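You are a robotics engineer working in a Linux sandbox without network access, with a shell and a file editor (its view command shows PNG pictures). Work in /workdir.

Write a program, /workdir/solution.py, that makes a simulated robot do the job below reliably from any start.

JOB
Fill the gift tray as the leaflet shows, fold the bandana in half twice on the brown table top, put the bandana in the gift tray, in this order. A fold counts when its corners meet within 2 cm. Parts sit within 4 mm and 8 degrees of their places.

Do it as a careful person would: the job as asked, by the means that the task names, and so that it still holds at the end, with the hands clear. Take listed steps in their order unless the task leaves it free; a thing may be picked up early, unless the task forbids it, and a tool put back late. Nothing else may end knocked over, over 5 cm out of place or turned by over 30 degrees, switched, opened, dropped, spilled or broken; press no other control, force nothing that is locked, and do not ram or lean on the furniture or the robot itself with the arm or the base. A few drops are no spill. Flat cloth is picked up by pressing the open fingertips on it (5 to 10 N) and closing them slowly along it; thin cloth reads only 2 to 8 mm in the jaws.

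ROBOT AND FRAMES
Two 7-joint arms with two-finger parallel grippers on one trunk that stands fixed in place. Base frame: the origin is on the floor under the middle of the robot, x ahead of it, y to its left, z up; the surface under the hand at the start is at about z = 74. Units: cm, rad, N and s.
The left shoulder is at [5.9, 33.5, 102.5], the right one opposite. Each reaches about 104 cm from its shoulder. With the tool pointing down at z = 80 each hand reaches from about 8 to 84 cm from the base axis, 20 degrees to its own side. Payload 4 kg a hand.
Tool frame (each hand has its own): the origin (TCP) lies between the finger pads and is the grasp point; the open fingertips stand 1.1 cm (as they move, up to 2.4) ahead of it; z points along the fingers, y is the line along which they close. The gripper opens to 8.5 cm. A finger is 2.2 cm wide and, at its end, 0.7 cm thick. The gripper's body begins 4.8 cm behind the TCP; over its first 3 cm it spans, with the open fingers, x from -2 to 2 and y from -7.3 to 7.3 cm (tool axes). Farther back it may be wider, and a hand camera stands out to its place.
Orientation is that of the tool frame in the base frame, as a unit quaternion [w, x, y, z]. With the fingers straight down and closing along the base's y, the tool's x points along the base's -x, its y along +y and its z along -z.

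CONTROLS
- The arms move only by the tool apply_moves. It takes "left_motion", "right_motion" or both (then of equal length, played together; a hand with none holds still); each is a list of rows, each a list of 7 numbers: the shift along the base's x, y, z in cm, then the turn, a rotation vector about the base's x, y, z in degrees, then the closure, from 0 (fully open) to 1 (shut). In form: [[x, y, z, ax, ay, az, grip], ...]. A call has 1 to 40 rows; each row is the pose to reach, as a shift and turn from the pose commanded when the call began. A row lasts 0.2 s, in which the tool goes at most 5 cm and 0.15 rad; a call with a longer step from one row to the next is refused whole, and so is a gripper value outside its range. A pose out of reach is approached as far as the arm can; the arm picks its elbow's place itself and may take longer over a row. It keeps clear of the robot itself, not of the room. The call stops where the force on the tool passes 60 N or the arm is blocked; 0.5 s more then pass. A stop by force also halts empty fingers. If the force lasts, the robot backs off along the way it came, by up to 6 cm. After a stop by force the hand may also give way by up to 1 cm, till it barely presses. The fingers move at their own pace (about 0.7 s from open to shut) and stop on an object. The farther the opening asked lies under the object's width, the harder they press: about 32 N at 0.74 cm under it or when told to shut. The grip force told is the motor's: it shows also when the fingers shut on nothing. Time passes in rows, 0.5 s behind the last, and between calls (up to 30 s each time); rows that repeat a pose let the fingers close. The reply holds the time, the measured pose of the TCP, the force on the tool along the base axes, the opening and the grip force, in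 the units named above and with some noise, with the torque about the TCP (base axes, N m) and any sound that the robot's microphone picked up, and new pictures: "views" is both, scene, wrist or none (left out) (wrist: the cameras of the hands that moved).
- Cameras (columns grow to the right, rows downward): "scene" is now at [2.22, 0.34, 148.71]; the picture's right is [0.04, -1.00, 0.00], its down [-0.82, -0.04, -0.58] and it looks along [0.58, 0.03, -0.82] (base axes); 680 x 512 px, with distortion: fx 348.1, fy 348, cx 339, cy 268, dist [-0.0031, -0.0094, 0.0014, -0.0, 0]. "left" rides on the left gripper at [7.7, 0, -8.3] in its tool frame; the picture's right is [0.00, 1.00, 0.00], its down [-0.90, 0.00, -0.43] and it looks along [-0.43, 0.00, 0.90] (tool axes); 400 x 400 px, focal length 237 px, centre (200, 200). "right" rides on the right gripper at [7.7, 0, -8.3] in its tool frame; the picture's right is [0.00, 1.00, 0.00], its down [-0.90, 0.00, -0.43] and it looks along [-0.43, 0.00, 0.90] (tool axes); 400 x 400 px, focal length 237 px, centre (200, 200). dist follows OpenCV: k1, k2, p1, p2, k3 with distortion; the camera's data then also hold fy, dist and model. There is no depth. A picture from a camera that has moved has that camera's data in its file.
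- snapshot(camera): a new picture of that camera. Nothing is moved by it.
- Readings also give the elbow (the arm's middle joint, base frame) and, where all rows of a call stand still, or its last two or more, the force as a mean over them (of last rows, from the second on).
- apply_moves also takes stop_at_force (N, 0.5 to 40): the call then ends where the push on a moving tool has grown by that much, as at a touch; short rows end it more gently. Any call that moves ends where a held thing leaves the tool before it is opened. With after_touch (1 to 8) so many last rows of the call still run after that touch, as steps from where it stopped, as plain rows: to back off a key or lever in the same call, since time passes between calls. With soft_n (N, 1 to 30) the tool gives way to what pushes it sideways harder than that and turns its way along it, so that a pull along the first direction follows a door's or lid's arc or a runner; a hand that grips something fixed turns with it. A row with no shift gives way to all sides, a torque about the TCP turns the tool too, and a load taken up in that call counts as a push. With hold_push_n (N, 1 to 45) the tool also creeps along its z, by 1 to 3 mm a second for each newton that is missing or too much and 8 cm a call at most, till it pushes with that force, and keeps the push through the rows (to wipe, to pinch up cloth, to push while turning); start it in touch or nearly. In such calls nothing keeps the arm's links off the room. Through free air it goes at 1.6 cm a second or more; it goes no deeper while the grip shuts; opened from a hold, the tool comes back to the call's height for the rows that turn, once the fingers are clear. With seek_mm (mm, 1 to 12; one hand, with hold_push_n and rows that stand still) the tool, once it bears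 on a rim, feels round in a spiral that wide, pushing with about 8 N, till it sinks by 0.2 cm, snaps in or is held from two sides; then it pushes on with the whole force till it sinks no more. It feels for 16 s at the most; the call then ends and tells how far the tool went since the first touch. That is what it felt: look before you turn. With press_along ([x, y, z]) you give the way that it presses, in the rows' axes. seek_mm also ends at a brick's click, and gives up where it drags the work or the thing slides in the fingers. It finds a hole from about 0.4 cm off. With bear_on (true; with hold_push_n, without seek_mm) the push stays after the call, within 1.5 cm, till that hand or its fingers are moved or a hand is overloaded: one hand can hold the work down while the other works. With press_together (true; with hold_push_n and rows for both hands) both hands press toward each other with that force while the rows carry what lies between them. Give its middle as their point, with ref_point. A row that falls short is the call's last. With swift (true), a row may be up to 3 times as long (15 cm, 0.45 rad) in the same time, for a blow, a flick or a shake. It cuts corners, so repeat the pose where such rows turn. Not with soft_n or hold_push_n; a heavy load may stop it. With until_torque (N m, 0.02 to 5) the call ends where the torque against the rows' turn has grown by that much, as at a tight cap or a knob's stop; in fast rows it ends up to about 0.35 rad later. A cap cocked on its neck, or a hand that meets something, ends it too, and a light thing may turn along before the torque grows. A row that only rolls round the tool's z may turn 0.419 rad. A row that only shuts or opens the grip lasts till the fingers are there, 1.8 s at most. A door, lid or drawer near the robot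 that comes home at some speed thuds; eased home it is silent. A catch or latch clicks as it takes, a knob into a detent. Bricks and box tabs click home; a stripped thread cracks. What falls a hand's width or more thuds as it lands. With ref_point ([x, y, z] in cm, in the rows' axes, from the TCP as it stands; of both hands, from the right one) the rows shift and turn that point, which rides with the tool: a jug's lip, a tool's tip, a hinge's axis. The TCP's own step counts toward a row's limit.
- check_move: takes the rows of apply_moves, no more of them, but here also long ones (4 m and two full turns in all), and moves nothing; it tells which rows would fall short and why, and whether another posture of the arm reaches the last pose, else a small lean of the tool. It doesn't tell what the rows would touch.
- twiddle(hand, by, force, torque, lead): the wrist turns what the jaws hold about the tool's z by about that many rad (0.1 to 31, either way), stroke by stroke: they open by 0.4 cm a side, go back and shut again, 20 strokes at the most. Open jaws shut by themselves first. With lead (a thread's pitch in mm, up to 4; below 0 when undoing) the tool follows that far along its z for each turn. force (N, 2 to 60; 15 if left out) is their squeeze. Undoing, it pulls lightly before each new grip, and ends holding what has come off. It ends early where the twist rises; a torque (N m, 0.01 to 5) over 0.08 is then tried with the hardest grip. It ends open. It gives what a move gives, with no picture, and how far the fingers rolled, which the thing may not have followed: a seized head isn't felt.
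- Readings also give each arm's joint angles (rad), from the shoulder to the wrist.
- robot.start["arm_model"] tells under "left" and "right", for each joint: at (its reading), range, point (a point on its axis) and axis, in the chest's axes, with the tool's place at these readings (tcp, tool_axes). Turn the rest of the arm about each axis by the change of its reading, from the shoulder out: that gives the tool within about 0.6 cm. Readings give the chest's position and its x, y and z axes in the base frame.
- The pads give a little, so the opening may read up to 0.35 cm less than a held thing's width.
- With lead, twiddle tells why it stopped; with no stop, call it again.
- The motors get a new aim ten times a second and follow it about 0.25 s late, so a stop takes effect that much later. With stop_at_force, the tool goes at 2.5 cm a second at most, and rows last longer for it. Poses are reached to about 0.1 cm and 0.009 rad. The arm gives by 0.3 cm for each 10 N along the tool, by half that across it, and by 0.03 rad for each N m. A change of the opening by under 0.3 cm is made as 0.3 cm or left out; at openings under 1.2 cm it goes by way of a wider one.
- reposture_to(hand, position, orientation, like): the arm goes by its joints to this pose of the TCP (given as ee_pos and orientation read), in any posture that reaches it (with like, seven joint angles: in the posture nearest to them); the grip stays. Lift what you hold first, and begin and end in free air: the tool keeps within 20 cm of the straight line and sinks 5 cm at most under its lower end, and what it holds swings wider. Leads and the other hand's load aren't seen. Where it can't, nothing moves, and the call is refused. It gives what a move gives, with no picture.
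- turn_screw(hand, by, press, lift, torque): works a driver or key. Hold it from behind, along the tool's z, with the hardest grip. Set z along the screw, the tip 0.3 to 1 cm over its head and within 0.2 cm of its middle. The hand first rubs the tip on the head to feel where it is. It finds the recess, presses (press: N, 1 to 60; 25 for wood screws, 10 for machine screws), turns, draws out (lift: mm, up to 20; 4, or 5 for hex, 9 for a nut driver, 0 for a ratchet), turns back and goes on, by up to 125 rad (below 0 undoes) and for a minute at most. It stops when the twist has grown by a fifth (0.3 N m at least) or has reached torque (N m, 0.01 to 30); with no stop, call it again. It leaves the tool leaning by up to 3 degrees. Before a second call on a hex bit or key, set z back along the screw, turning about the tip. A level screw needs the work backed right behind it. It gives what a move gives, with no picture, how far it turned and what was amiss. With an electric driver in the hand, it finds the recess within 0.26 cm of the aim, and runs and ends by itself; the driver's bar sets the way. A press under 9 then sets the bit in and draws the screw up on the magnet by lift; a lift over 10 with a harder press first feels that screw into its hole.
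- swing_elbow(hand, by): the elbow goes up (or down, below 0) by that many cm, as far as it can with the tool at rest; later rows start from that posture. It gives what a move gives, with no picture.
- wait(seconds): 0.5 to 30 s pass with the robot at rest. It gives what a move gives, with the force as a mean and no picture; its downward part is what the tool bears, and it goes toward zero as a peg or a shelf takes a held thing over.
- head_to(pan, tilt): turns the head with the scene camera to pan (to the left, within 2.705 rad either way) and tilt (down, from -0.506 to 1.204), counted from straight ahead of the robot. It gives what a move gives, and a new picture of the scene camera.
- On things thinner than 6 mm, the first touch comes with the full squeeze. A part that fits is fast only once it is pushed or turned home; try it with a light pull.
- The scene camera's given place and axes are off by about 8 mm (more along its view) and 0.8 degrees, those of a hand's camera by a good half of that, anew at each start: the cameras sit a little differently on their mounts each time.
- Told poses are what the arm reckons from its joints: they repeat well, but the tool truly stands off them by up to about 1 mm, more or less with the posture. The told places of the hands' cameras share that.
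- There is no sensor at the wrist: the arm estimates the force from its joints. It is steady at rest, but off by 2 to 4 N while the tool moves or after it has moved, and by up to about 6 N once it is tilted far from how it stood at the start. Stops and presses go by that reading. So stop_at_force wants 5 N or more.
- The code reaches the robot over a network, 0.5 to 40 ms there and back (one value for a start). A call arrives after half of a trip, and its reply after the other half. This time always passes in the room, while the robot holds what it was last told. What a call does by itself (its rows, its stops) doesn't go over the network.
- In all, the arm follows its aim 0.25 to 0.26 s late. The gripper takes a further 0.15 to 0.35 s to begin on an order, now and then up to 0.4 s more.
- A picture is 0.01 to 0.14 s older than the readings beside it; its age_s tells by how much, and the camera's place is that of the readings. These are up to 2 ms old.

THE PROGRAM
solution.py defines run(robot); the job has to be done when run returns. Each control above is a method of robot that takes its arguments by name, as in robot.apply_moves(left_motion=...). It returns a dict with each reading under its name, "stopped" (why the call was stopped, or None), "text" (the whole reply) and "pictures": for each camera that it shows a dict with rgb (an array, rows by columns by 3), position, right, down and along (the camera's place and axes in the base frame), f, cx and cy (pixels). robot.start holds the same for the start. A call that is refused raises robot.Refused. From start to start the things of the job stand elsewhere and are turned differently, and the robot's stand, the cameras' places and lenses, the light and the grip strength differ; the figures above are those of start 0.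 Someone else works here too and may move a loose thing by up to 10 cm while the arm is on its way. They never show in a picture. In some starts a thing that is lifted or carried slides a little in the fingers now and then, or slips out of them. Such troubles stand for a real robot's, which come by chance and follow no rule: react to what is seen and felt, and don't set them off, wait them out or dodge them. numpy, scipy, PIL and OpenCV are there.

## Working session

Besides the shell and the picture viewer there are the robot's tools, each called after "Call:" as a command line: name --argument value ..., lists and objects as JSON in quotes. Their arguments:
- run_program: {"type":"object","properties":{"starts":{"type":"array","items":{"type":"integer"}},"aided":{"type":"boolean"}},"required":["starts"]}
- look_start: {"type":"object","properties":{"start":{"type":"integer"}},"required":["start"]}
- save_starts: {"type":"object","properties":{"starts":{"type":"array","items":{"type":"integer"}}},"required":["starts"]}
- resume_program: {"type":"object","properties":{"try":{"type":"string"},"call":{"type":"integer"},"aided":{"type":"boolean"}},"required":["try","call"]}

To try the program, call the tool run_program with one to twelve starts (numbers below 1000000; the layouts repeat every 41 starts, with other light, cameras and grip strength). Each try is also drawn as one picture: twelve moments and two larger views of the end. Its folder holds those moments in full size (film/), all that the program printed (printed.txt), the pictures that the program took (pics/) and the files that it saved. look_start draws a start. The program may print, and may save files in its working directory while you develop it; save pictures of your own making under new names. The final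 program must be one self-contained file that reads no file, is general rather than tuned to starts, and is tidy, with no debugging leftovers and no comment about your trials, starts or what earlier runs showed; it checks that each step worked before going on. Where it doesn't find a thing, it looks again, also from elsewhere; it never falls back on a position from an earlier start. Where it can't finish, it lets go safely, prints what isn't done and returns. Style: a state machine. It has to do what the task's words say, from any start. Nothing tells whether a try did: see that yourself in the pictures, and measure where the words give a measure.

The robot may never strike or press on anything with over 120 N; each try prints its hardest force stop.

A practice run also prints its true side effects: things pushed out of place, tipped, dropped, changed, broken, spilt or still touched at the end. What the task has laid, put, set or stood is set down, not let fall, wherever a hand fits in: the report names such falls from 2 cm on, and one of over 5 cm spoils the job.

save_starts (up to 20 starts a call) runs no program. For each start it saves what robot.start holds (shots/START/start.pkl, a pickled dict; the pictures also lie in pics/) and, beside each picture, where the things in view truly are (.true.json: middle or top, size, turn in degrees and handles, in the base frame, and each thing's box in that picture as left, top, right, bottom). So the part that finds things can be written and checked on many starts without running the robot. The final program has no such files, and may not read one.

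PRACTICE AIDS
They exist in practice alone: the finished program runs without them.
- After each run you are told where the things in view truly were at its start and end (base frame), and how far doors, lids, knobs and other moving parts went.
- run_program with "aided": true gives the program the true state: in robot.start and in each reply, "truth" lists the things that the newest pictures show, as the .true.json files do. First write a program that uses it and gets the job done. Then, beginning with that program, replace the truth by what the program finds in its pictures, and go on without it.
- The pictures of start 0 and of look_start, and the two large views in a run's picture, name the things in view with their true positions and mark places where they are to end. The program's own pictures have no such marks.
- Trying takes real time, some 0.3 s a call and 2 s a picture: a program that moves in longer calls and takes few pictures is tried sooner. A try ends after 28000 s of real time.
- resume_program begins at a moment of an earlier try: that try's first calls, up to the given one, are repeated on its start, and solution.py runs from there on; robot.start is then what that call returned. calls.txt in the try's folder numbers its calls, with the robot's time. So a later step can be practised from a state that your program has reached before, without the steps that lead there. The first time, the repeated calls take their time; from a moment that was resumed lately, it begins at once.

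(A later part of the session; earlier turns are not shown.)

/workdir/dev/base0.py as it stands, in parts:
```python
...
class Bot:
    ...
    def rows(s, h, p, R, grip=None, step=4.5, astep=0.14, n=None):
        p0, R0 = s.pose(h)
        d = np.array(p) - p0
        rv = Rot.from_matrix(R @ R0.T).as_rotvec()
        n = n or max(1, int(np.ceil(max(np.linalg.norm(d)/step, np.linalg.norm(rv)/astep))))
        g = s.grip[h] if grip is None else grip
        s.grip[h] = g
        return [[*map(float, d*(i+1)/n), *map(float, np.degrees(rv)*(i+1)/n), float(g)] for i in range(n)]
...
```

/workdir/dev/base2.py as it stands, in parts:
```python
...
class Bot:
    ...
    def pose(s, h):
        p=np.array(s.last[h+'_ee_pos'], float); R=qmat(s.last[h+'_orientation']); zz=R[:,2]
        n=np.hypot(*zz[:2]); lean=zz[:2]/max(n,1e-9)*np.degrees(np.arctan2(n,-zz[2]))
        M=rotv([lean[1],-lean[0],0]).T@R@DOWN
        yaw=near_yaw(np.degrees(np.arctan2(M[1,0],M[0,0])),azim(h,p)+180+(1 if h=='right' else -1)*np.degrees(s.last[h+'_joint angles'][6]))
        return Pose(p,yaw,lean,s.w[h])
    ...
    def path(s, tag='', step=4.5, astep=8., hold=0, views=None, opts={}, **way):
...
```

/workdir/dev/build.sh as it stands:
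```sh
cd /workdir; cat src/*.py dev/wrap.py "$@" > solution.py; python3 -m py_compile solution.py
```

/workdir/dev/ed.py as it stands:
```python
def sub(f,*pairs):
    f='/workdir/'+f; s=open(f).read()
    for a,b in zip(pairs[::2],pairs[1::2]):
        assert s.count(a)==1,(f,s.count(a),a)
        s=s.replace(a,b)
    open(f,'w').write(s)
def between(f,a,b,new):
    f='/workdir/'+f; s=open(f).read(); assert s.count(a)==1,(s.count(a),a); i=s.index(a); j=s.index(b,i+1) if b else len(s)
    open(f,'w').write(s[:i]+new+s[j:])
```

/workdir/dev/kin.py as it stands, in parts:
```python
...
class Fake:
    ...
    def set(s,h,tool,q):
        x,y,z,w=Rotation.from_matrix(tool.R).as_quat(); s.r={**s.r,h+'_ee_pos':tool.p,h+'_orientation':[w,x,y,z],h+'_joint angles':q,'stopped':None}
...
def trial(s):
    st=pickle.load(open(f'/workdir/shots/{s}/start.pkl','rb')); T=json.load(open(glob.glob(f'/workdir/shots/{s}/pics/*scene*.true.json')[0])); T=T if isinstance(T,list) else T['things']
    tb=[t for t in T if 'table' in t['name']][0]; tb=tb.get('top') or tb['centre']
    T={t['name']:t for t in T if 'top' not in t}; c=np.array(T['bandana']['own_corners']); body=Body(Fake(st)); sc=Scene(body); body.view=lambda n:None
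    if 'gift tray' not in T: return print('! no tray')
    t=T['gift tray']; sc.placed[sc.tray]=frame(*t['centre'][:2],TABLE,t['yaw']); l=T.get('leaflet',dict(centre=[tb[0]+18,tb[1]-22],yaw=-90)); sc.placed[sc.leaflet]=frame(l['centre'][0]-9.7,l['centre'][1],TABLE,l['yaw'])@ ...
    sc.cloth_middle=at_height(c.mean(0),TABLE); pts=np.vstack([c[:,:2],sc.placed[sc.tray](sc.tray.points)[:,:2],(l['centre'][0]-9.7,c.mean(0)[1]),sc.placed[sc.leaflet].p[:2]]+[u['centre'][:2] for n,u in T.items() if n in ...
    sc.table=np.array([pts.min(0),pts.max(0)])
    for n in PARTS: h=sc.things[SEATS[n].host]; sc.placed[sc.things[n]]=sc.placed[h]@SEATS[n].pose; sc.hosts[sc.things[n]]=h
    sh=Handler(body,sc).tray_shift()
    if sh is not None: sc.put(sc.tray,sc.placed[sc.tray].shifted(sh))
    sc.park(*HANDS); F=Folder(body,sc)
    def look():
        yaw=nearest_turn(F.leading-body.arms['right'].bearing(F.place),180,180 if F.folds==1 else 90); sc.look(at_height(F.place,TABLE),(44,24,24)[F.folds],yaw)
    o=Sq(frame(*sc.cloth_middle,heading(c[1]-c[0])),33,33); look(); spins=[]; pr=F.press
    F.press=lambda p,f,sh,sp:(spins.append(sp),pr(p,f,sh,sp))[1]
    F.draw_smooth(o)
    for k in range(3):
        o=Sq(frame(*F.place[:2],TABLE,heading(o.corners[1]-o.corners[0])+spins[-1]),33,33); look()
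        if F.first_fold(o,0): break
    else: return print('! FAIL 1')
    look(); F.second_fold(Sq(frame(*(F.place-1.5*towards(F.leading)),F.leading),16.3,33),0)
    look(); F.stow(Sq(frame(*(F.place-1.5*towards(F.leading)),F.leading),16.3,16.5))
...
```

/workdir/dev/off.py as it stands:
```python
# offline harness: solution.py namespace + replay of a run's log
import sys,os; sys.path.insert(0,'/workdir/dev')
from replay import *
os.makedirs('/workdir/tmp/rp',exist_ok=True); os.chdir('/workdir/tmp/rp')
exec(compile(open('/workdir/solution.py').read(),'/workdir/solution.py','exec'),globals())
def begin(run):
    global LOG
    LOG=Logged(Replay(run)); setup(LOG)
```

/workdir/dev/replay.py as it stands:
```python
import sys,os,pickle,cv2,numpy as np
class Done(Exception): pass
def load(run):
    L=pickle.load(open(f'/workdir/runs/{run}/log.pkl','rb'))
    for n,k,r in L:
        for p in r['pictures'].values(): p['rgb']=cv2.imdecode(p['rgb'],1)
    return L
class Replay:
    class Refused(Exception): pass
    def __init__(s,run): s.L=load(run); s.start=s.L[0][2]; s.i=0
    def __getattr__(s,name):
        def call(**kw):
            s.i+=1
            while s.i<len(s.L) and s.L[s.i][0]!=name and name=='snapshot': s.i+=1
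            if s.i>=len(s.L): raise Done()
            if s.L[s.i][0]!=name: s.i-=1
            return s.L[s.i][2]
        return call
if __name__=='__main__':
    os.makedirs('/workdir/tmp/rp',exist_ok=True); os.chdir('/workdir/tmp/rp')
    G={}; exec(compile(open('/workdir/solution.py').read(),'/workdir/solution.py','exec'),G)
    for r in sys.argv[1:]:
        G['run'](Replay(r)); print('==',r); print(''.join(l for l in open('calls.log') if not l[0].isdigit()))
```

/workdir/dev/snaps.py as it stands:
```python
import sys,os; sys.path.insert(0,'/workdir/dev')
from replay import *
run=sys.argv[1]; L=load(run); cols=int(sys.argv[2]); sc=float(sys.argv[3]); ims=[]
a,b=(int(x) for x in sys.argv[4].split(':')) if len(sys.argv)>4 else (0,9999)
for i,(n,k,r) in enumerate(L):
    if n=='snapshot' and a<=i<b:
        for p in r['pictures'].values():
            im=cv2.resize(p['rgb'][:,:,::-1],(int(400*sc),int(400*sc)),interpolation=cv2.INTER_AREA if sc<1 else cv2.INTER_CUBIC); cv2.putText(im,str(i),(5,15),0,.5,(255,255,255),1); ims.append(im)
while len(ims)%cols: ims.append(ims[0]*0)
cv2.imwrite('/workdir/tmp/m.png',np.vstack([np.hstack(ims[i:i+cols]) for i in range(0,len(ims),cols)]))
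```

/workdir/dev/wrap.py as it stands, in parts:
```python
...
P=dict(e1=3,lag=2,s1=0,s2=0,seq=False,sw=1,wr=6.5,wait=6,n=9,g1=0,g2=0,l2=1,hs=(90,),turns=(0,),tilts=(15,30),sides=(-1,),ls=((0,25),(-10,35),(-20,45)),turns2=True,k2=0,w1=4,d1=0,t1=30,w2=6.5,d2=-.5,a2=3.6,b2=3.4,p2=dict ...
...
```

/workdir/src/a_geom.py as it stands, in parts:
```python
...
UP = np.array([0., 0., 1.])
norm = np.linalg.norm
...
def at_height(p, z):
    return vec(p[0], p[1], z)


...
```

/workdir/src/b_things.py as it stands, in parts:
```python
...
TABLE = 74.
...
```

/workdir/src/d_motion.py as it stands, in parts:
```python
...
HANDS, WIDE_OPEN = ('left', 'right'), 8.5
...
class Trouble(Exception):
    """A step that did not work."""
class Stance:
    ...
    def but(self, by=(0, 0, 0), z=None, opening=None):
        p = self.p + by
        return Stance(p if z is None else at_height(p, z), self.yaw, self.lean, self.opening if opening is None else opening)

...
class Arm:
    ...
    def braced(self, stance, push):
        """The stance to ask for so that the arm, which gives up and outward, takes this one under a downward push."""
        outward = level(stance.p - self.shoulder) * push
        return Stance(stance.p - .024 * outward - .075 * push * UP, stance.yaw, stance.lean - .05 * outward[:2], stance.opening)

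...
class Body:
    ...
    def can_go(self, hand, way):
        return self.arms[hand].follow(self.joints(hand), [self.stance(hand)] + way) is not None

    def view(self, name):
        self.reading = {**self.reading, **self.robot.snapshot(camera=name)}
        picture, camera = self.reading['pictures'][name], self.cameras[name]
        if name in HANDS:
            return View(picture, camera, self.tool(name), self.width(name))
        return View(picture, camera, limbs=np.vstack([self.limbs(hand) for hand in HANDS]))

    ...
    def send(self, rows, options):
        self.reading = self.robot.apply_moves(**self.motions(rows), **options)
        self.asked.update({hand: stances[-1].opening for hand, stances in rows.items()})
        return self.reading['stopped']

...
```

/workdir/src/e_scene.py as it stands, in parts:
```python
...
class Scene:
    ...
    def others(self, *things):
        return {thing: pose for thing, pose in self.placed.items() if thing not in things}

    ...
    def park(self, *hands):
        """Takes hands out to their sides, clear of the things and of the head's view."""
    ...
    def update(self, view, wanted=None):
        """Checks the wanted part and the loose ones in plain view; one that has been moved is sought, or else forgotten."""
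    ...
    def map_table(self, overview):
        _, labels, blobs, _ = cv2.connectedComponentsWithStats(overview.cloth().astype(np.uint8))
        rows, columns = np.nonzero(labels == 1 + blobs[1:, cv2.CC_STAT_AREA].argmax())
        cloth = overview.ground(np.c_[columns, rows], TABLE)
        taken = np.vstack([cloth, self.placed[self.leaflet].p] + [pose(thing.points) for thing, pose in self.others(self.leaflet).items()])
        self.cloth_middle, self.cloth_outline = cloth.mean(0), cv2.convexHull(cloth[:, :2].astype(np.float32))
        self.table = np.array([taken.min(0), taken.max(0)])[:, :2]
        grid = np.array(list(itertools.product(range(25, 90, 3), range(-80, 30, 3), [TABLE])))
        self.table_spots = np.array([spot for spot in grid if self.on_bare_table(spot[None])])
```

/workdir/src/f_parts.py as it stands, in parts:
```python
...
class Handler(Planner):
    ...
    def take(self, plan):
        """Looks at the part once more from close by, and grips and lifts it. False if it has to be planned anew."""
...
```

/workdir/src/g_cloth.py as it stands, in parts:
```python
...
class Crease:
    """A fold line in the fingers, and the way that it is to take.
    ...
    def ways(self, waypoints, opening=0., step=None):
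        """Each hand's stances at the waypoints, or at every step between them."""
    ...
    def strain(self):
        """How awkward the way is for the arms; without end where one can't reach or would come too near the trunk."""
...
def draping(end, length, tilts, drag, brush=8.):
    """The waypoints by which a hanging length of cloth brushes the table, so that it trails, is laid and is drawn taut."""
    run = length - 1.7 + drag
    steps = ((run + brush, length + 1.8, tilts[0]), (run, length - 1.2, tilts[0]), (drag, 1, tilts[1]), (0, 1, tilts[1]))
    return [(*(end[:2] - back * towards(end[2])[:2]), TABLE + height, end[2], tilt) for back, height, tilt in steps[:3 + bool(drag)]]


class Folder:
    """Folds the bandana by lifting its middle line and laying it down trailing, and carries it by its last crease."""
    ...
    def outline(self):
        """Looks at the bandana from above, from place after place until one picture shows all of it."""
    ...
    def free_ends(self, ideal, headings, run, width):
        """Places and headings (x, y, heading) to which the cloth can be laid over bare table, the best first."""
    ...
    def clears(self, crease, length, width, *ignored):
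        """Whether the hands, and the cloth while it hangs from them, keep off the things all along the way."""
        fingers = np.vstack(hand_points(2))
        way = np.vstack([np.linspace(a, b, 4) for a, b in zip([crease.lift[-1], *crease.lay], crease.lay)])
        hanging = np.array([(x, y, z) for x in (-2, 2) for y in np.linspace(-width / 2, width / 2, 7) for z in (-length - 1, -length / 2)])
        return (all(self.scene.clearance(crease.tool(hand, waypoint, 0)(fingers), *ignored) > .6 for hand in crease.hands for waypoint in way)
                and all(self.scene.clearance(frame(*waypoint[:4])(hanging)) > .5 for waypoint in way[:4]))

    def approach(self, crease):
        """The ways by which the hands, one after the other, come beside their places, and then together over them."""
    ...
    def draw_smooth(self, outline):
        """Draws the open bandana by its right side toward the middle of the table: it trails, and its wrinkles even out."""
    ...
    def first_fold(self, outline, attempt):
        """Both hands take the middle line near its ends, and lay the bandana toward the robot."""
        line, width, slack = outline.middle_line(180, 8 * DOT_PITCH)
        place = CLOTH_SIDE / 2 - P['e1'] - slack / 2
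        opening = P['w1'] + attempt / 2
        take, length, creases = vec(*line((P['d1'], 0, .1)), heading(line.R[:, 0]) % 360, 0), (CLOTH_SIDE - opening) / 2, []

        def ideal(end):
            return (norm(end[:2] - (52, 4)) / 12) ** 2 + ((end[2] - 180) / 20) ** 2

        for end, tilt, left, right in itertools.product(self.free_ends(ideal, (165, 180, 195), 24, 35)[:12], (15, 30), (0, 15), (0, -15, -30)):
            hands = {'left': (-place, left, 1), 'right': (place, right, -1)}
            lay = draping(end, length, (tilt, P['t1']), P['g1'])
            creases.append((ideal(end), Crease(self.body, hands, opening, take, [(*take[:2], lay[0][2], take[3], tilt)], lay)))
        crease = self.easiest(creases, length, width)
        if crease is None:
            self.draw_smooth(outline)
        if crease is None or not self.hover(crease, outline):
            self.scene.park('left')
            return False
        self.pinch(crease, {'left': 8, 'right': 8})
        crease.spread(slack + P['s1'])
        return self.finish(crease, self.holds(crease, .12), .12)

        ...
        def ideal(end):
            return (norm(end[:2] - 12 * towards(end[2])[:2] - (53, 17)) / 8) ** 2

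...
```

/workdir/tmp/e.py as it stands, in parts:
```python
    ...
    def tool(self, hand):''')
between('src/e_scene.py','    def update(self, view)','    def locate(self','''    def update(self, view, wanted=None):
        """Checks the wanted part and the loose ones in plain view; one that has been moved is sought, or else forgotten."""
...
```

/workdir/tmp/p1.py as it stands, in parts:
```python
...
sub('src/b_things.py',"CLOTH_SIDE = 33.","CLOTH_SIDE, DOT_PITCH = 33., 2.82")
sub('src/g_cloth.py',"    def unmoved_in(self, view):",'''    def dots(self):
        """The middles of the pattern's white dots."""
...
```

```bash
cd /workdir; cat > tmp/t2.py <<'E'
import sys; sys.argv=['x','99']
src=open('/workdir/dev/kin.py').read().split('for s in (map')[0]; exec(src)
def easiest(self, creases, length, width, *ignored):
    print(self.scene.table.ravel(), self.scene.placed[self.scene.leaflet].p, len(creases))
    seen=set()
    for cost,c in sorted(((cost + c.strain(), c) for cost, c in creases), key=lambda e: e[0]):
        k=tuple(c.lay[-1][[0,1,3]])+(c.lay[0][4],)
        if k in seen: continue
        seen.add(k); onward = c.ways(np.vstack([c.take, c.lift, c.lay])); ways = {hand: way + onward[hand] for hand, way in self.approach(c).items()}
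        print(np.array(k),round(cost,1),self.clears(c,length,width),[self.body.can_go(h,w) for h,w in ways.items()])
    raise Trouble('x')
Folder.easiest=easiest
for s in (4,31):
    try: trial(s)
    except Trouble: pass
E
python tmp/t2.py | cut -c1-120
```

```text
! draw [53.  27.6] -87 [53.63  5.62] -89 [0. 0.]
[ 31.9  -54.14  73.8   44.9 ] [ 73.8 -25.   74. ] 144
[ 46.   4. 180.  15.] inf True [True, True]
[ 46.   4. 180.  30.] inf True [True, True]
[ 46.   0. 180.  15.] inf True [True, True]
[ 46.   0. 180.  30.] inf True [True, True]
[ 46.   8. 180.  15.] inf True [False, True]
[ 46.   8. 180.  30.] inf True [False, True]
[ 44.   4. 180.  15.] inf True [False, True]
[ 44.   4. 180.  30.] inf True [False, True]
[ 44.   0. 180.  15.] inf True [True, True]
[ 44.   0. 180.  30.] inf True [True, True]
[ 44.   8. 180.  15.] inf True [False, True]
[ 44.   8. 180.  30.] inf True [False, True]
[ 42.   4. 180.  15.] inf True [False, True]
[ 42.   4. 180.  30.] inf True [False, True]
[ 46.  -4. 180.  15.] inf True [True, True]
[ 46.  -4. 180.  30.] inf True [True, True]
[ 46.  12. 180.  15.] inf True [False, True]
[ 46.  12. 180.  30.] inf True [False, True]
[ 42.   0. 180.  15.] inf True [True, True]
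[ 42.   0. 180.  30.] inf True [True, True]
[ 42.   8. 180.  15.] inf True [False, True]
[ 42.   8. 180.  30.] inf True [False, True]
[ 46.   4. 165.  15.] inf True [True, True]
[ 46.   4. 165.  30.] inf True [True, True]
! draw [50.   28.88] -86 [50.8   6.91] -89 [0. 0.]
[ 32.5  -43.33  73.8   46.4 ] [ 73.8 -20.   74. ] 144
[ 46.   4. 180.  15.] inf True [True, True]
[ 46.   4. 180.  30.] inf True [True, True]
[ 46.   8. 180.  15.] inf True [False, True]
[ 46.   8. 180.  30.] inf True [False, True]
[ 44.   4. 180.  15.] inf True [False, True]
[ 44.   4. 180.  30.] inf True [False, True]
[ 44.   8. 180.  15.] inf True [False, True]
[ 44.   8. 180.  30.] inf True [False, True]
[ 42.   4. 180.  15.] inf True [False, True]
[ 42.   4. 180.  30.] inf True [False, True]
[ 46.  12. 180.  15.] inf True [False, True]
[ 46.  12. 180.  30.] inf True [False, True]
[ 42.   8. 180.  15.] inf True [False, True]
[ 42.   8. 180.  30.] inf True [False, True]
[ 44.  12. 180.  15.] inf True [False, True]
[ 44.  12. 180.  30.] inf True [False, True]
[ 46.   8. 165.  15.] inf True [True, True]
[ 46.   8. 165.  30.] inf True [True, True]
[ 40.   4. 180.  15.] inf True [False, True]
[ 40.   4. 180.  30.] inf True [False, True]
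[ 40.   8. 180.  15.] inf True [False, True]
[ 40.   8. 180.  30.] inf True [False, True]
[ 44.   8. 165.  15.] inf True [True, True]
[ 44.   8. 165.  30.] inf True [True, True]
```

```bash
cd /workdir; python - <<'E'
import sys; sys.path.insert(0,'dev')
from ed import *
sub('src/e_scene.py',"taken = np.vstack([cloth, self.placed[self.leaflet].p] + [pose(thing.points) for thing, pose in self.others(self.leaflet).items()])","taken = np.vstack([cloth] + [pose(thing.points) for thing, pose in self.placed.items()])")
sub('dev/kin.py',"sc.placed[sc.leaflet].p[:2]]","sc.placed[sc.leaflet](sc.leaflet.points)[:,:2]]")
between('src/g_cloth.py',"        for end, tilt, left, right in itertools.product(self.free_ends(ideal, (165","        crease = self.easiest(creases, length, width)\n        if crease is None:\n            self.draw",
'''        ends = self.free_ends(ideal, (165, 180, 195), 24, 35)[:16]
        for end, tilts, left, right in itertools.product(ends, ((15, 30), (30, 30), (15, 20)), (0, 15), (0, -15, -30)):
            hands = {'left': (-place, left, 1), 'right': (place, right, -1)}
            lay = draping(end, length, tilts, P['g1'])
            crease = Crease(self.body, hands, opening, take, [(*take[:2], lay[0][2], take[3], tilts[0])], lay)
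            creases.append((ideal(end) + (30 - tilts[1]) / 5, crease))
''')
sub('src/g_cloth.py',"norm(end[:2] - (52, 4)) / 12","norm(end[:2] - (49, 4)) / 12")
E
sh dev/build.sh dev/e_job.py; (python dev/kin.py $(seq 0 19) > tmp/k1.txt 2>&1 &  python dev/kin.py $(seq 20 39) > tmp/k2.txt 2>&1; wait); cat tmp/k1.txt tmp/k2.txt | sed 's/\[-13 0 1\] \[13 0 -1\]//; s/draw//' | grep 'TROU\|short\|draw\|FAIL\|^4 \|^9 \|^20 \|^23 \|^35 \|^31 \|^36 '
```

```text
4 6s  [53 27] -87 [53 5] -89 [0 0] | 3  [53 5 180] [48 4 165] TROUBLE there is no room for the second fold
9 6s  [54 23] -70 [55 5] -96 [0 0] | 3  [55 5 174] [48 4 165] TROUBLE there is no room for the second fold
20 4s  [50 31] -75 [52 6] -92 [0 0] | 3  [52 6 178] [48 4 165] TROUBLE there is no room for the second fold
23 5s  [50 20] -90 [50 7] -90 [0 0] | 2  [50 7 180] [54 4 180] | 4 [4 0 -1] [-4 25 1] [61 4 270] [52 8 270] | 1 [0 0 -1] [52 12 -90] [48 -52 -112]
31 5s  [50 28] -86 [50 6] -89 [0 0] | 4  [50 6 180] [46 4 180] | 3 [4 0 -1] [-4 25 1] [53 4 270] [52 8 270] | 1 [0 0 -1] [52 12 -90] [58 -33 -100]
35 4s  [51 17] -76 [52 4] -91 [0 0] | 2  [52 4 179] [54 4 180] | 4 [4 0 -1] [-4 25 1] [61 4 270] [52 8 270] | 1 [0 0 -1] [52 12 -90] [45 -49 -88]
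36 5s  [50 25] -91 [50 6] -90 [0 0] | 2  [50 6 179] [52 0 180] | 4 [4 0 -1] [-4 25 1] [59 0 270] [52 8 270] | 1 [0 0 -1] [52 12 -90] [52 -42 -181]
```

```bash
cd /workdir; python - <<'E'
import sys; sys.path.insert(0,'dev')
from ed import *
sub('src/g_cloth.py',"self.free_ends(ideal, (165, 180, 195), 24, 35)[:16]","self.free_ends(ideal, [180], 24, 35)[:16]","            return (norm(end[:2] - (49, 4)) / 12) ** 2 + ((end[2] - 180) / 20) ** 2","            return (norm(end[:2] - (49, 4)) / 8) ** 2")
E
sh dev/build.sh dev/e_job.py; (python dev/kin.py $(seq 0 19) > tmp/k1.txt 2>&1 &  python dev/kin.py $(seq 20 39) > tmp/k2.txt 2>&1; wait); cat tmp/k1.txt tmp/k2.txt | sed 's/\[-13 0 1\] \[13 0 -1\]//; s/draw//' | grep 'TROU\|short\|draw\|FAIL\|^4 \|^9 \|^20 \|^23 \|^35 \|^31 \|^36 \| 35 1\| 45 1'
```

```text
4 5s  [53 27] -87 [53 5] -89 [0 0] | 4  [53 5 180] [46 4 180] | 3 [4 0 -1] [-4 25 1] [53 4 270] [52 8 270] | 1 [0 0 -1] [52 12 -90] [51 -44 -77]
9 5s  [54 23] -70 [55 5] -96 [0 0] | 4  [55 5 174] [46 4 180] | 3 [4 0 -1] [-4 25 1] [53 4 270] [52 8 270] | 1 [0 0 -1] [52 12 -90] [54 -45 -99]
14 5s  [71 18] -90 [71 5] -93 [13 6] | 3  [71 5 176] [54 4 180] | 7 [4 10 -1] [-4 35 1] [61 4 270] [62 8 270] | 4 [0 15 1] [62 12 -90] [70 -53 -179]
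17 4s  [62 13] -82 [63 6] -91 [0 -0] | 2  [63 6 178] [54 4 180] | 6 [4 10 -1] [-4 35 1] [61 4 270] [56 4 270] | 2 [0 0 1] [56 8 -90] [53 -49 -269]
20 5s  [50 31] -75 [52 6] -92 [0 0] | 4  [52 6 178] [46 4 180] | 3 [4 0 -1] [-4 25 1] [53 4 270] [52 8 270] | 1 [0 0 -1] [52 12 -90] [47 -45 -179]
23 5s  [50 20] -90 [50 7] -90 [0 0] | 2  [50 7 180] [52 4 180] | 4 [4 0 -1] [-4 25 1] [59 4 270] [52 8 270] | 1 [0 0 -1] [52 12 -90] [48 -52 -112]
25 6s  [70 19] -84 [70 6] -91 [13 6] | 3  [70 6 179] [54 4 180] | 7 [4 10 -1] [-4 35 1] [61 4 270] [62 8 270] | 1 [0 0 -1] [62 12 -90] [55 -52 -75]
31 3s  [50 28] -86 [50 6] -89 [0 0] | 4  [50 6 180] [46 4 180] | 3 [4 0 -1] [-4 25 1] [53 4 270] [52 8 270] | 1 [0 0 -1] [52 12 -90] [58 -33 -100]
35 4s  [51 17] -76 [52 4] -91 [0 0] | 2  [52 4 179] [54 4 180] | 4 [4 0 -1] [-4 25 1] [61 4 270] [52 8 270] | 1 [0 0 -1] [52 12 -90] [45 -49 -88]
36 4s  [50 25] -91 [50 6] -90 [0 0] | 2  [50 6 179] [52 4 180] | 4 [4 0 -1] [-4 25 1] [59 4 270] [52 8 270] | 1 [0 0 -1] [52 12 -90] [52 -42 -181]
```

Call:
resume_program --try "085_start6" --call 177 --aided true

```text
start 6: the program ran to its end; ended at 362 s after 27 calls; force stops 0; side effects: none; picture: runs/086_start6/film.png
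truly, at the start (base frame, cm): gift tray middle [46.6, -37.0, 75.5], turned -1.0 degrees; divider bar middle [63.5, -8.4, 75.8], turned -95.0 degrees; velvet insert middle [74.1, -13.0, 77.3], turned 92.0 degrees; yellow miniature middle [48.3, -6.3, 76.5], turned -13.0 degrees; green miniature middle [37.8, 6.6, 76.5], turned -37.0 degrees; blue miniature middle [56.2, -19.3, 76.5], turned 51.0 degrees; pink miniature middle [56.2, -8.5, 76.5], turned 29.0 degrees; hand cream pot middle [58.0, 2.3, 75.6], turned -145.0 degrees; gold scarf ring middle [66.6, -24.9, 74.7], turned 102.0 degrees; silver scarf ring middle [48.9, -13.6, 74.7], turned 138.0 degrees; bandana middle [55.3, 28.9, 74.2], its own corners [[36.1, 41.3, 74.2], [42.3, 10.2, 74.1], [74.4, 15.6, 74.3], [68.5, 48.1, 74.1]], 94% lying open; brown table top top [70.5, -3.0, 74.0], turned -90.0 degrees; gift tray top [46.6, -40.8, 74.4], turned -1.0 degrees
truly, at the end (base frame, cm): gift tray middle [47.0, -36.5, 75.5], turned -1.0 degrees; divider bar middle [47.1, -29.7, 76.2], turned 179.0 degrees; velvet insert middle [47.6, -25.6, 77.7], turned -1.0 degrees; yellow miniature middle [39.4, -25.5, 79.1], turned -1.0 degrees; green miniature middle [42.5, -25.5, 79.1], turned -1.0 degrees; blue miniature middle [45.5, -25.6, 79.1], turned -1.0 degrees; pink miniature middle [48.7, -25.6, 79.1], turned -1.0 degrees; hand cream pot middle [52.4, -25.6, 78.2], turned -139.0 degrees; gold scarf ring middle [56.0, -25.6, 78.9], turned 102.0 degrees; silver scarf ring middle [56.0, -25.6, 80.4], turned 144.0 degrees; bandana middle [60.9, 4.2, 74.2], its own corners [[67.7, 21.5, 74.1], [69.2, -12.0, 74.1], [69.1, -12.8, 74.5], [69.0, 20.8, 74.1]], 51% lying open; brown table top top [70.5, -3.0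, 74.0], turned -90.0 degrees; gift tray top [46.9, -40.3, 74.4], turned -1.0 degrees
ok
! job old(6); go(until='fold_again')
! seen0 pairs 31.7(6.2 -31.1 -0.1) 32.6(32.1 5.4 0.2) top 76.0
! draw [55.61 28.74] -79 [56.65  7.06] -92 [12.22  9.01]
! seen0 pairs 32.8(0.5 -32.8 -0.1) 32.8(32.8 0.8 -0.1) top 75.5 0.0
! crease 2.6 [-13.56   0.     1.  ] [13.56  0.   -1.  ] [ 55.59   8.24 180.89] [ 54.   4. 180.]
! pinch at 16.3 16.3 -16.6 -16.5 in 2.9 1.2 1.4 1.3 tilt -0.25 w 0.2 0.2
! hang pairs 2.1(1.9 -0.6 0.5) 3.8(3.6 -0.6 -0.9) top 91.7 0.2 0.2
! laid pairs 0.9(-0.1 -0.8 0.4) 1.5(1.3 -0.7 0.0) top 76.4 0.2 0.2
! seen1 pairs 0.9(-0.1 -0.8 0.4) 1.5(1.3 -0.7 0.0) top 76.1
! END insert 0.41 0.05 -0.00 | cloth 34.3 at 13.2 44.8 top 76.1 real 142
```

```bash
cd /workdir; python dev/snaps.py 086_start6 4 1.2; grep -n 'dots' runs/086_start6/calls.log; grep -n 'l\[17\]' runs/086_start6/calls.log | cut -c1-220
```

```text
21:  dots 41 [-0.12 -0.2  -0.01 -0.07] [32.53 32.27]
30:14 apply t337.9 r65  l[17] [55.35 21.81 76.76] F[-2.0, 0.4, -1.2] w0.2 g35.1 q[ 0.6  0.8 -1.3] r[17] [55.84 -5.28 76.89] F[0.9, -0.2, -0.2] w0.2 g35.8 q[ 0.3  0.9 -1.8] 
```

View /workdir/tmp/m.png

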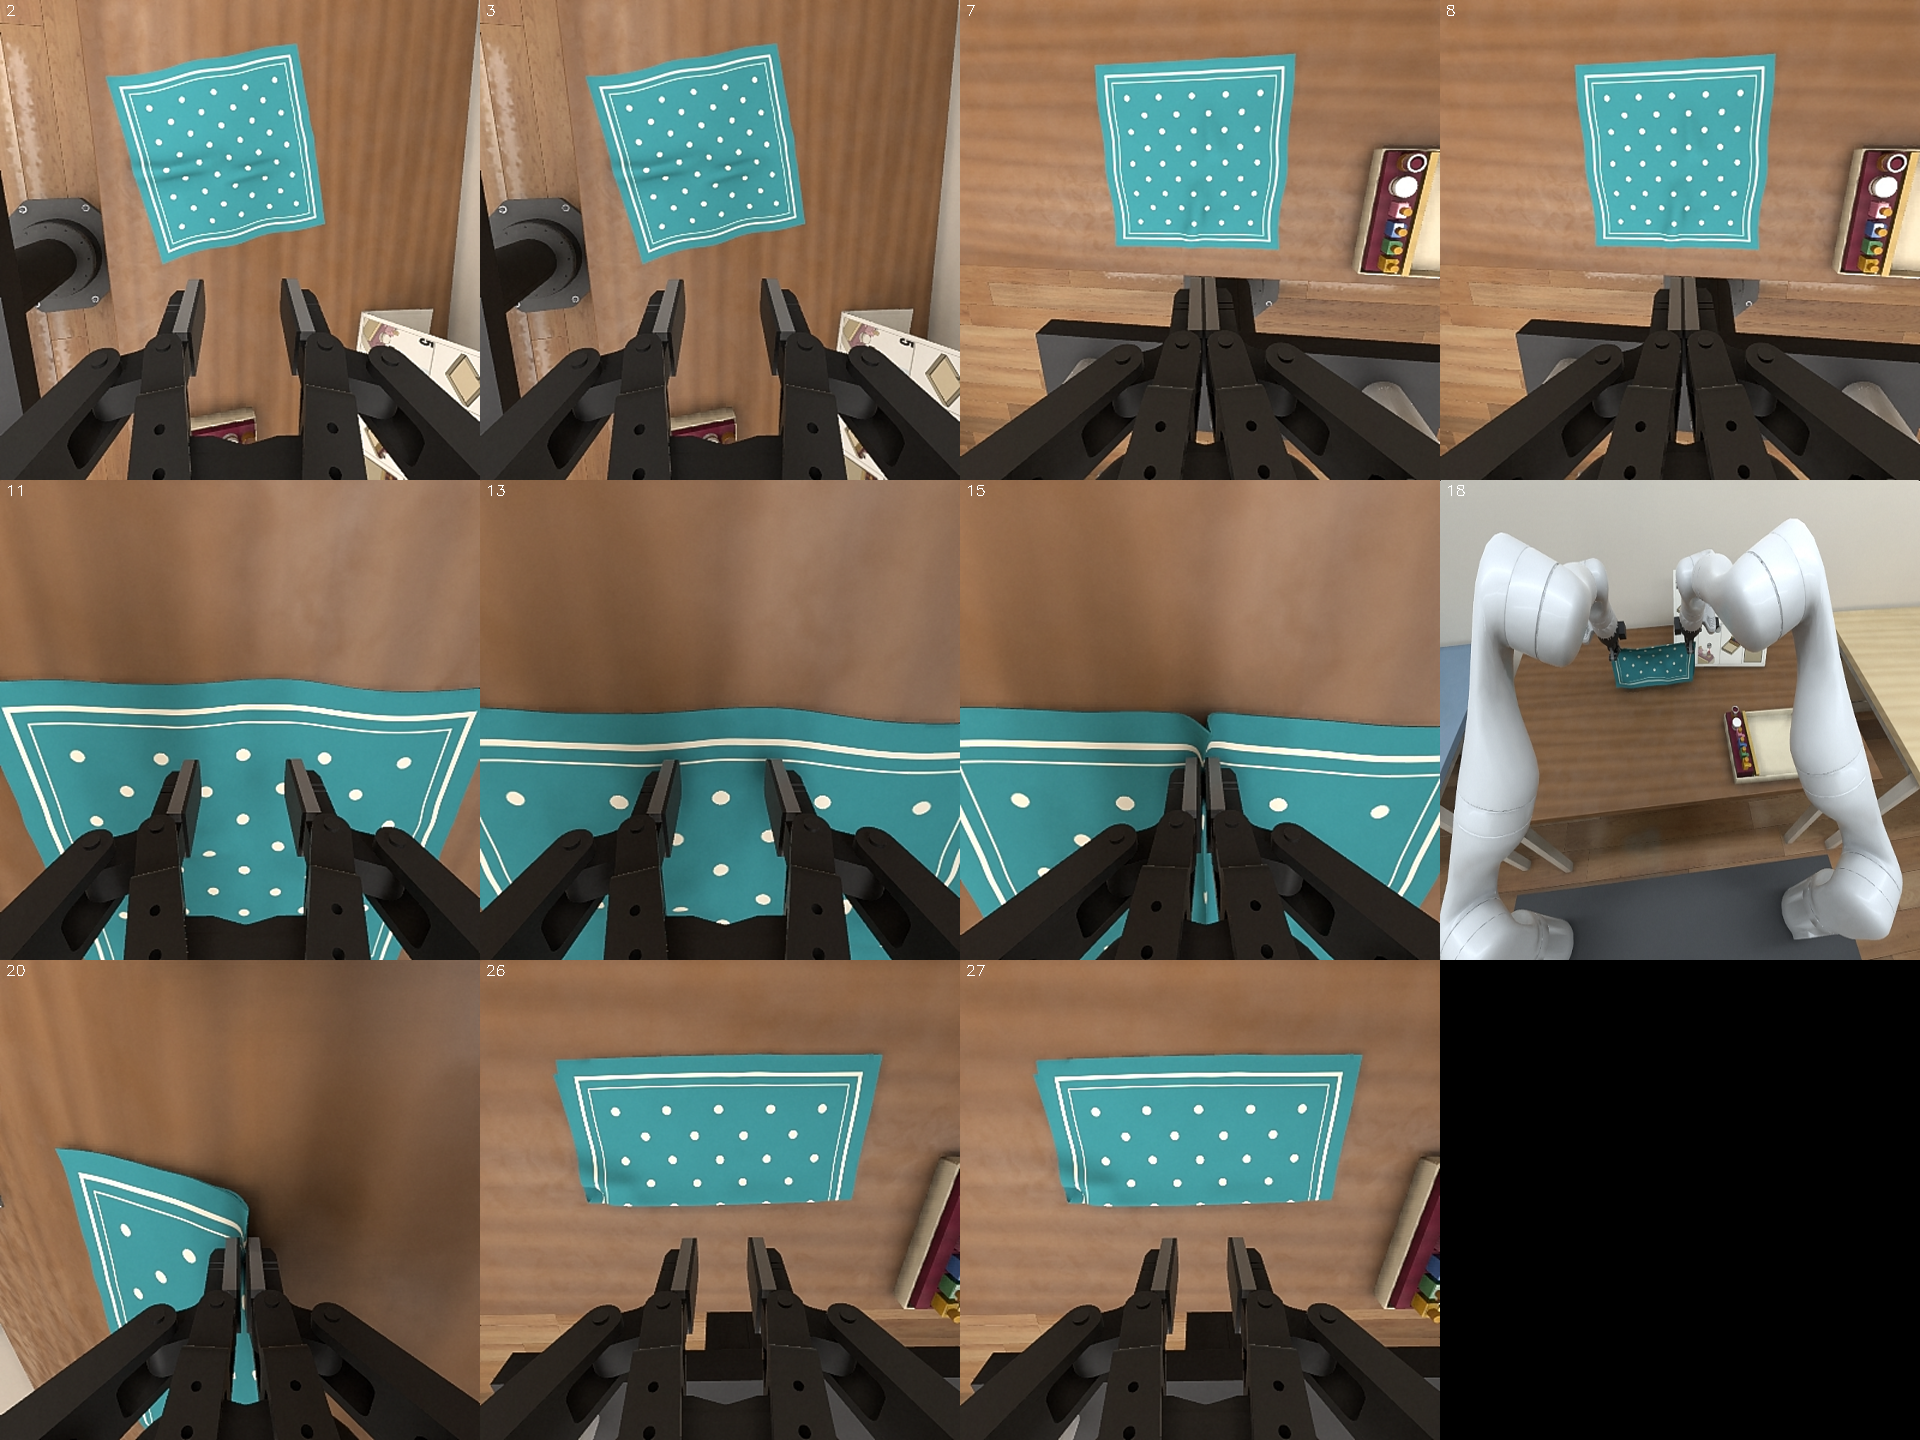

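```bash
cd /workdir; cat >> dev/e_job.py <<'E'
def pinches(*settings):
    """pinch, look, undo, draw a little, again"""
    F.draw_smooth(F.outline()); body.can_go_together=lambda w:True
    def finish(crease,held,least):
        body.view('left'); rows={}
        for h in HANDS:
            way=[crease.ways([crease.take],w)[h][0] for w in np.linspace(0,crease.opening+1,5)]
            rows[h]=[body.arms[h].braced(s,6) for s in way[:1]*2+way+way[-1:]]+[way[-1].but(by=k*UP) for k in (.5,3,6,9)]
        body.send(rows,{}); scene.park('left'); F.place=at_height(crease.take,TABLE); return True
    F.finish=finish; F.__dict__['_sp']=Crease.spread; Crease.spread=lambda s,b:None
    for kw in settings:
        P.update(kw); print('!',kw); F.first_fold(F.outline(),0)
E
sh dev/build.sh dev/e_job.py; printf '%s\n' "old(6); pinches(dict(w1=4,e1=3),dict(w1=3),dict(w1=5),dict(w1=4,e1=2),dict(w1=3),dict(w1=6))" > tmp/queue.txt
```

```text
(no output)
```

Call:
resume_program --try "085_start6" --call 177 --aided true

```text
start 6: the program ran to its end; ended at 533 s after 76 calls; force stops 0; side effects: none; picture: runs/087_start6/film.png
truly, at the start (base frame, cm): gift tray middle [46.6, -37.0, 75.5], turned -1.0 degrees; divider bar middle [63.5, -8.4, 75.8], turned -95.0 degrees; velvet insert middle [74.1, -13.0, 77.3], turned 92.0 degrees; yellow miniature middle [48.3, -6.3, 76.5], turned -13.0 degrees; green miniature middle [37.8, 6.6, 76.5], turned -37.0 degrees; blue miniature middle [56.2, -19.3, 76.5], turned 51.0 degrees; pink miniature middle [56.2, -8.5, 76.5], turned 29.0 degrees; hand cream pot middle [58.0, 2.3, 75.6], turned -145.0 degrees; gold scarf ring middle [66.6, -24.9, 74.7], turned 102.0 degrees; silver scarf ring middle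 [48.9, -13.6, 74.7], turned 138.0 degrees; bandana middle [55.3, 28.9, 74.2], its own corners [[36.1, 41.3, 74.2], [42.3, 10.2, 74.1], [74.4, 15.6, 74.3], [68.5, 48.1, 74.1]], 94% lying open; brown table top top [70.5, -3.0, 74.0], turned -90.0 degrees; gift tray top [46.6, -40.8, 74.4], turned -1.0 degrees
truly, at the end (base frame, cm): gift tray middle [47.0, -36.5, 75.5], turned -1.0 degrees; divider bar middle [47.1, -29.7, 76.2], turned 179.0 degrees; velvet insert middle [47.6, -25.6, 77.7], turned -1.0 degrees; yellow miniature middle [39.4, -25.5, 79.1], turned -1.0 degrees; green miniature middle [42.5, -25.5, 79.1], turned -1.0 degrees; blue miniature middle [45.5, -25.6, 79.1], turned -1.0 degrees; pink miniature middle [48.7, -25.6, 79.1], turned -1.0 degrees; hand cream pot middle [52.4, -25.6, 78.2], turned -139.0 degrees; gold scarf ring middle [56.0, -25.6, 78.9], turned 102.0 degrees; silver scarf ring middle [56.0, -25.6, 80.4], turned 144.0 degrees; bandana middle [55.6, 8.9, 74.2], its own corners [[40.0, 26.3, 74.2], [38.6, -6.9, 74.1], [71.9, -8.1, 74.3], [72.0, 25.2, 74.1]], 97% lying open; brown table top top [70.5, -3.0, 74.0], turned -90.0 degrees; gift tray top [46.9, -40.3, 74.4], turned -1.0 degrees; leaflet middle [90.9, -26.3, 87.3], turned -96.0 degrees
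ok
! job old(6); pinches(dict(w1=4,e1=3),dict(w1=3),dict(w1=5),dict(w1=4,e1=2),dict(w1=3),dict(w1=6))
! draw [55.61 28.75] -79 [56.65  7.06] -92 [11.93  8.8 ]
! {'w1': 4, 'e1': 3}
! crease 2.6 [-13.59   0.     1.  ] [13.59  0.   -1.  ] [ 55.55   8.29 180.99] [ 54.   4. 180.]
! pinch at 16.3 16.4 -16.6 -16.5 in 3.0 1.1 1.4 1.4 tilt -0.00 w 0.2 0.2
! {'w1': 3}
! crease 2.6 [-13.68   0.     1.  ] [13.68  0.   -1.  ] [ 55.48   8.61 179.84] [ 54.   4. 180.]
! pinch at 16.0 16.4 -16.8 -16.3 in 2.7 1.2 1.3 1.2 tilt -0.08 w 0.24 0.2
! {'w1': 5}
! crease 2.6 [-13.67   0.     1.  ] [13.67  0.   -1.  ] [ 55.67   8.9  179.27] [ 54.   4. 180.]
! pinch at 15.7 16.5 -16.6 -16.3 in 3.0 2.6 2.7 2.8 tilt -0.16 w 0.24 0.24
! {'w1': 4, 'e1': 2}
! crease 2.6 [-14.71   0.     1.  ] [14.71  0.   -1.  ] [ 55.81   8.73 179.  ] [ 54.   4. 180.]
! pinch at 16.4 16.6 -16.6 -16.3 in 2.4 1.5 1.3 1.4 tilt 0.08 w 0.24 0.24
! {'w1': 3}
! crease 2.6 [-14.71   0.     1.  ] [14.71  0.   -1.  ] [ 55.69   8.82 179.22] [ 54.   4. 180.]
! pinch at 16.1 16.6 -16.5 -16.0 in 1.0 1.5 1.3 0.7 tilt 0.00 w 0.24 0.24
! {'w1': 6}
! crease 2.6 [-14.61   0.     1.  ] [14.61  0.   -1.  ] [ 55.69   8.88 178.28] [ 54.   4. 180.]
! pinch at 15.7 16.4 -16.5 -15.6 in 3.0 2.5 2.7 2.1 tilt 0.24 w 0.24 0.24
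! END insert 0.41 0.05 -0.00 | cloth 46.9 at 7.8 49.4 top 75.3 real 572
```

```bash
cd /workdir; cat > tmp/t3.py <<'E'
import sys; sys.path.insert(0,'/workdir/dev')
from replay import *
L=load(sys.argv[1]); ims=[]
for i,(n,k,r) in enumerate(L):
    if n=='snapshot' and k['camera']=='left':
        ims.append(np.vstack([cv2.resize(L[j][2]['pictures'][c]['rgb'][110:300,100:300,::-1],None,fx=1.6,fy=1.6,interpolation=cv2.INTER_CUBIC) for j,c in((i,'left'),(i-1,'right'))]))
cv2.imwrite('/workdir/tmp/m.png',np.hstack(ims))
E
python tmp/t3.py 087_start6
```

```text
(no output)
```

View /workdir/tmp/m.png

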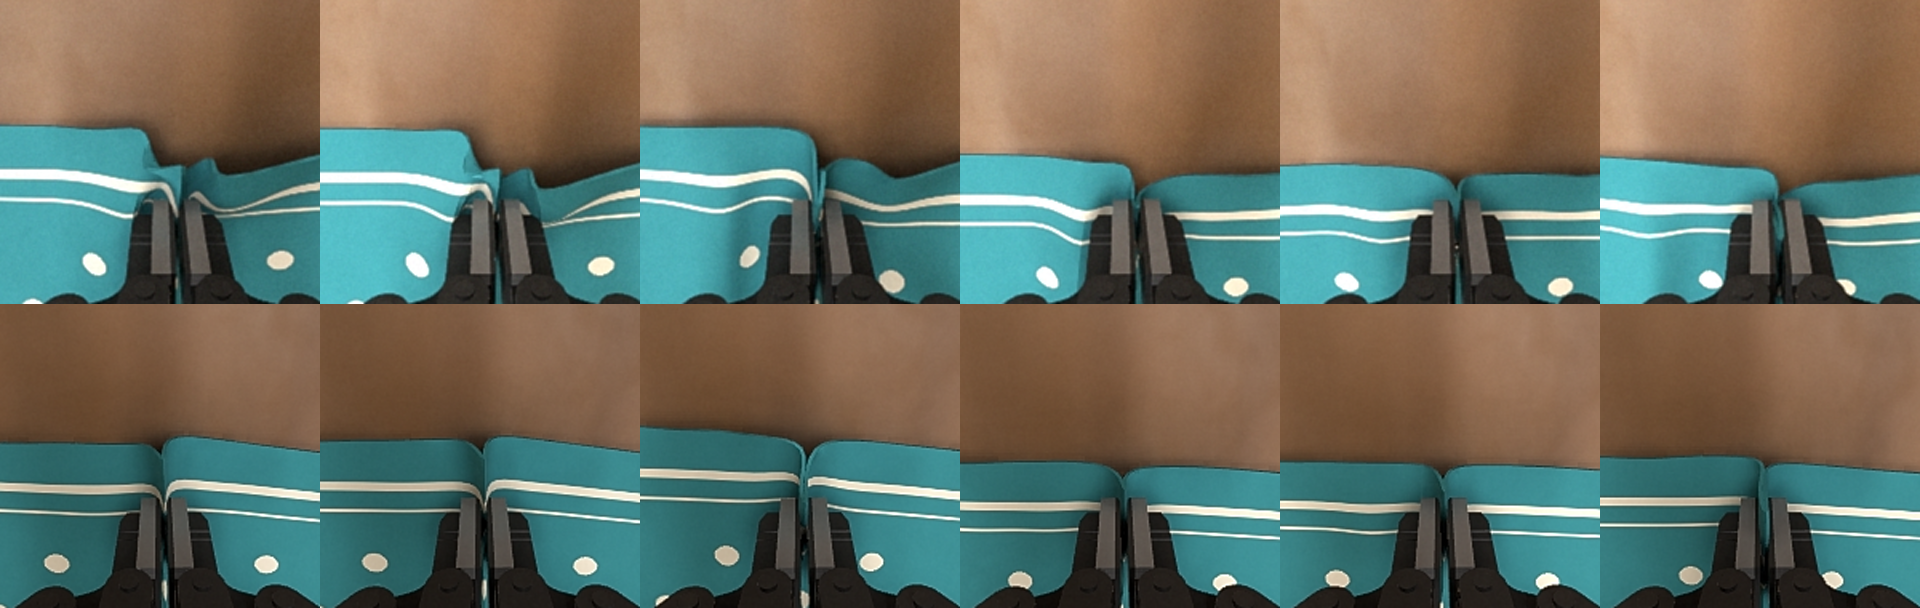

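```bash
cd /workdir; printf '%s\n' "old(6); go(until='stow_bandana',e1=2,w1=5.5)" "old(6); go(until='stow_bandana',e1=2,w1=3.5)" > tmp/queue.txt
```

```text
(no output)
```

Call:
resume_program --try "085_start6" --call 177 --aided true

```text
start 6: the program ran to its end; ended at 409 s after 48 calls; force stops 0; side effects: none; picture: runs/088_start6/film.png
truly, at the start (base frame, cm): gift tray middle [46.6, -37.0, 75.5], turned -1.0 degrees; divider bar middle [63.5, -8.4, 75.8], turned -95.0 degrees; velvet insert middle [74.1, -13.0, 77.3], turned 92.0 degrees; yellow miniature middle [48.3, -6.3, 76.5], turned -13.0 degrees; green miniature middle [37.8, 6.6, 76.5], turned -37.0 degrees; blue miniature middle [56.2, -19.3, 76.5], turned 51.0 degrees; pink miniature middle [56.2, -8.5, 76.5], turned 29.0 degrees; hand cream pot middle [58.0, 2.3, 75.6], turned -145.0 degrees; gold scarf ring middle [66.6, -24.9, 74.7], turned 102.0 degrees; silver scarf ring middle [48.9, -13.6, 74.7], turned 138.0 degrees; bandana middle [55.3, 28.9, 74.2], its own corners [[36.1, 41.3, 74.2], [42.3, 10.2, 74.1], [74.4, 15.6, 74.3], [68.5, 48.1, 74.1]], 94% lying open; brown table top top [70.5, -3.0, 74.0], turned -90.0 degrees; gift tray top [46.6, -40.8, 74.4], turned -1.0 degrees
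truly, at the end (base frame, cm): gift tray middle [47.0, -36.5, 75.5], turned -1.0 degrees; divider bar middle [47.1, -29.7, 76.2], turned 179.0 degrees; velvet insert middle [47.6, -25.6, 77.7], turned -1.0 degrees; pink miniature middle [48.7, -25.6, 79.1], turned -1.0 degrees; hand cream pot middle [52.4, -25.6, 78.2], turned -139.0 degrees; gold scarf ring middle [56.0, -25.6, 78.9], turned 102.0 degrees; silver scarf ring middle [56.0, -25.6, 80.4], turned 144.0 degrees; bandana middle [51.6, 13.5, 74.6], its own corners [[59.1, 22.0, 74.4], [58.7, 22.2, 74.2], [60.1, 21.1, 74.1], [59.3, 21.8, 74.6]], 25% lying open; brown table top top [70.5, -3.0, 74.0], turned -90.0 degrees; gift tray top [46.9, -40.3, 74.4], turned -1.0 degrees
ok
! job old(6); go(until='stow_bandana',e1=2,w1=5.5)
! seen0 pairs 31.7(6.2 -31.1 -0.1) 32.6(32.1 5.4 0.2) top 76.0
! draw [55.62 28.71] -79 [56.67  7.03] -92 [12.07  8.62]
! seen0 pairs 32.7(32.7 1.0 -0.1) 32.8(0.6 -32.8 -0.1) top 75.5 0.0
! crease 2.6 [-14.56   0.     1.  ] [14.56  0.   -1.  ] [ 55.56   8.16 181.4 ] [ 54.   4. 180.]
! pinch at 16.3 16.5 -16.5 -16.5 in 2.4 2.5 2.7 2.4 tilt 0.32 w 0.32 0.32
! hang pairs 1.1(1.1 0.1 0.0) 1.3(1.3 -0.2 0.1) top 90.8 0.32 0.32
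! laid pairs 0.6(0.6 0.1 0.1) 0.7(0.5 -0.3 0.3) top 76.2 0.32 0.32
! seen1 pairs 0.6(0.4 -0.3 0.3) 0.6(0.6 0.1 0.1) top 76.2
! crease 4.3 [ 4.07  0.   -1.  ] [-4.27 25.    1.  ] [ 60.16   4.77 270.49] [ 52.     8.   270.49]
! pinch at -16.1 17.2 17.5 -16.2 in 2.6 3.3 3.7 3.0 tilt -0.07 w 0.36 0.36
! mirror 2.2 0.99
! hang 4.5 al 1.5 -1.3 -2.1 2.0 sd 0.1 0.2 -0.9 0.7 z 0.0 -0.5 -0.2 0.7 top 92.9 0.36 0.36
! laid 1.8 al 0.3 0.5 -0.7 -0.0 sd 0.2 0.6 -0.8 0.1 top 77.9 0.36 0.36
! seen2 1.8 al 0.2 0.4 -0.7 0.0 sd 0.2 0.6 -0.8 -0.0 top 77.7
! END insert 0.41 0.05 -0.00 | cloth 1.8 at 3.7 54.0 top 77.7 real 314
```

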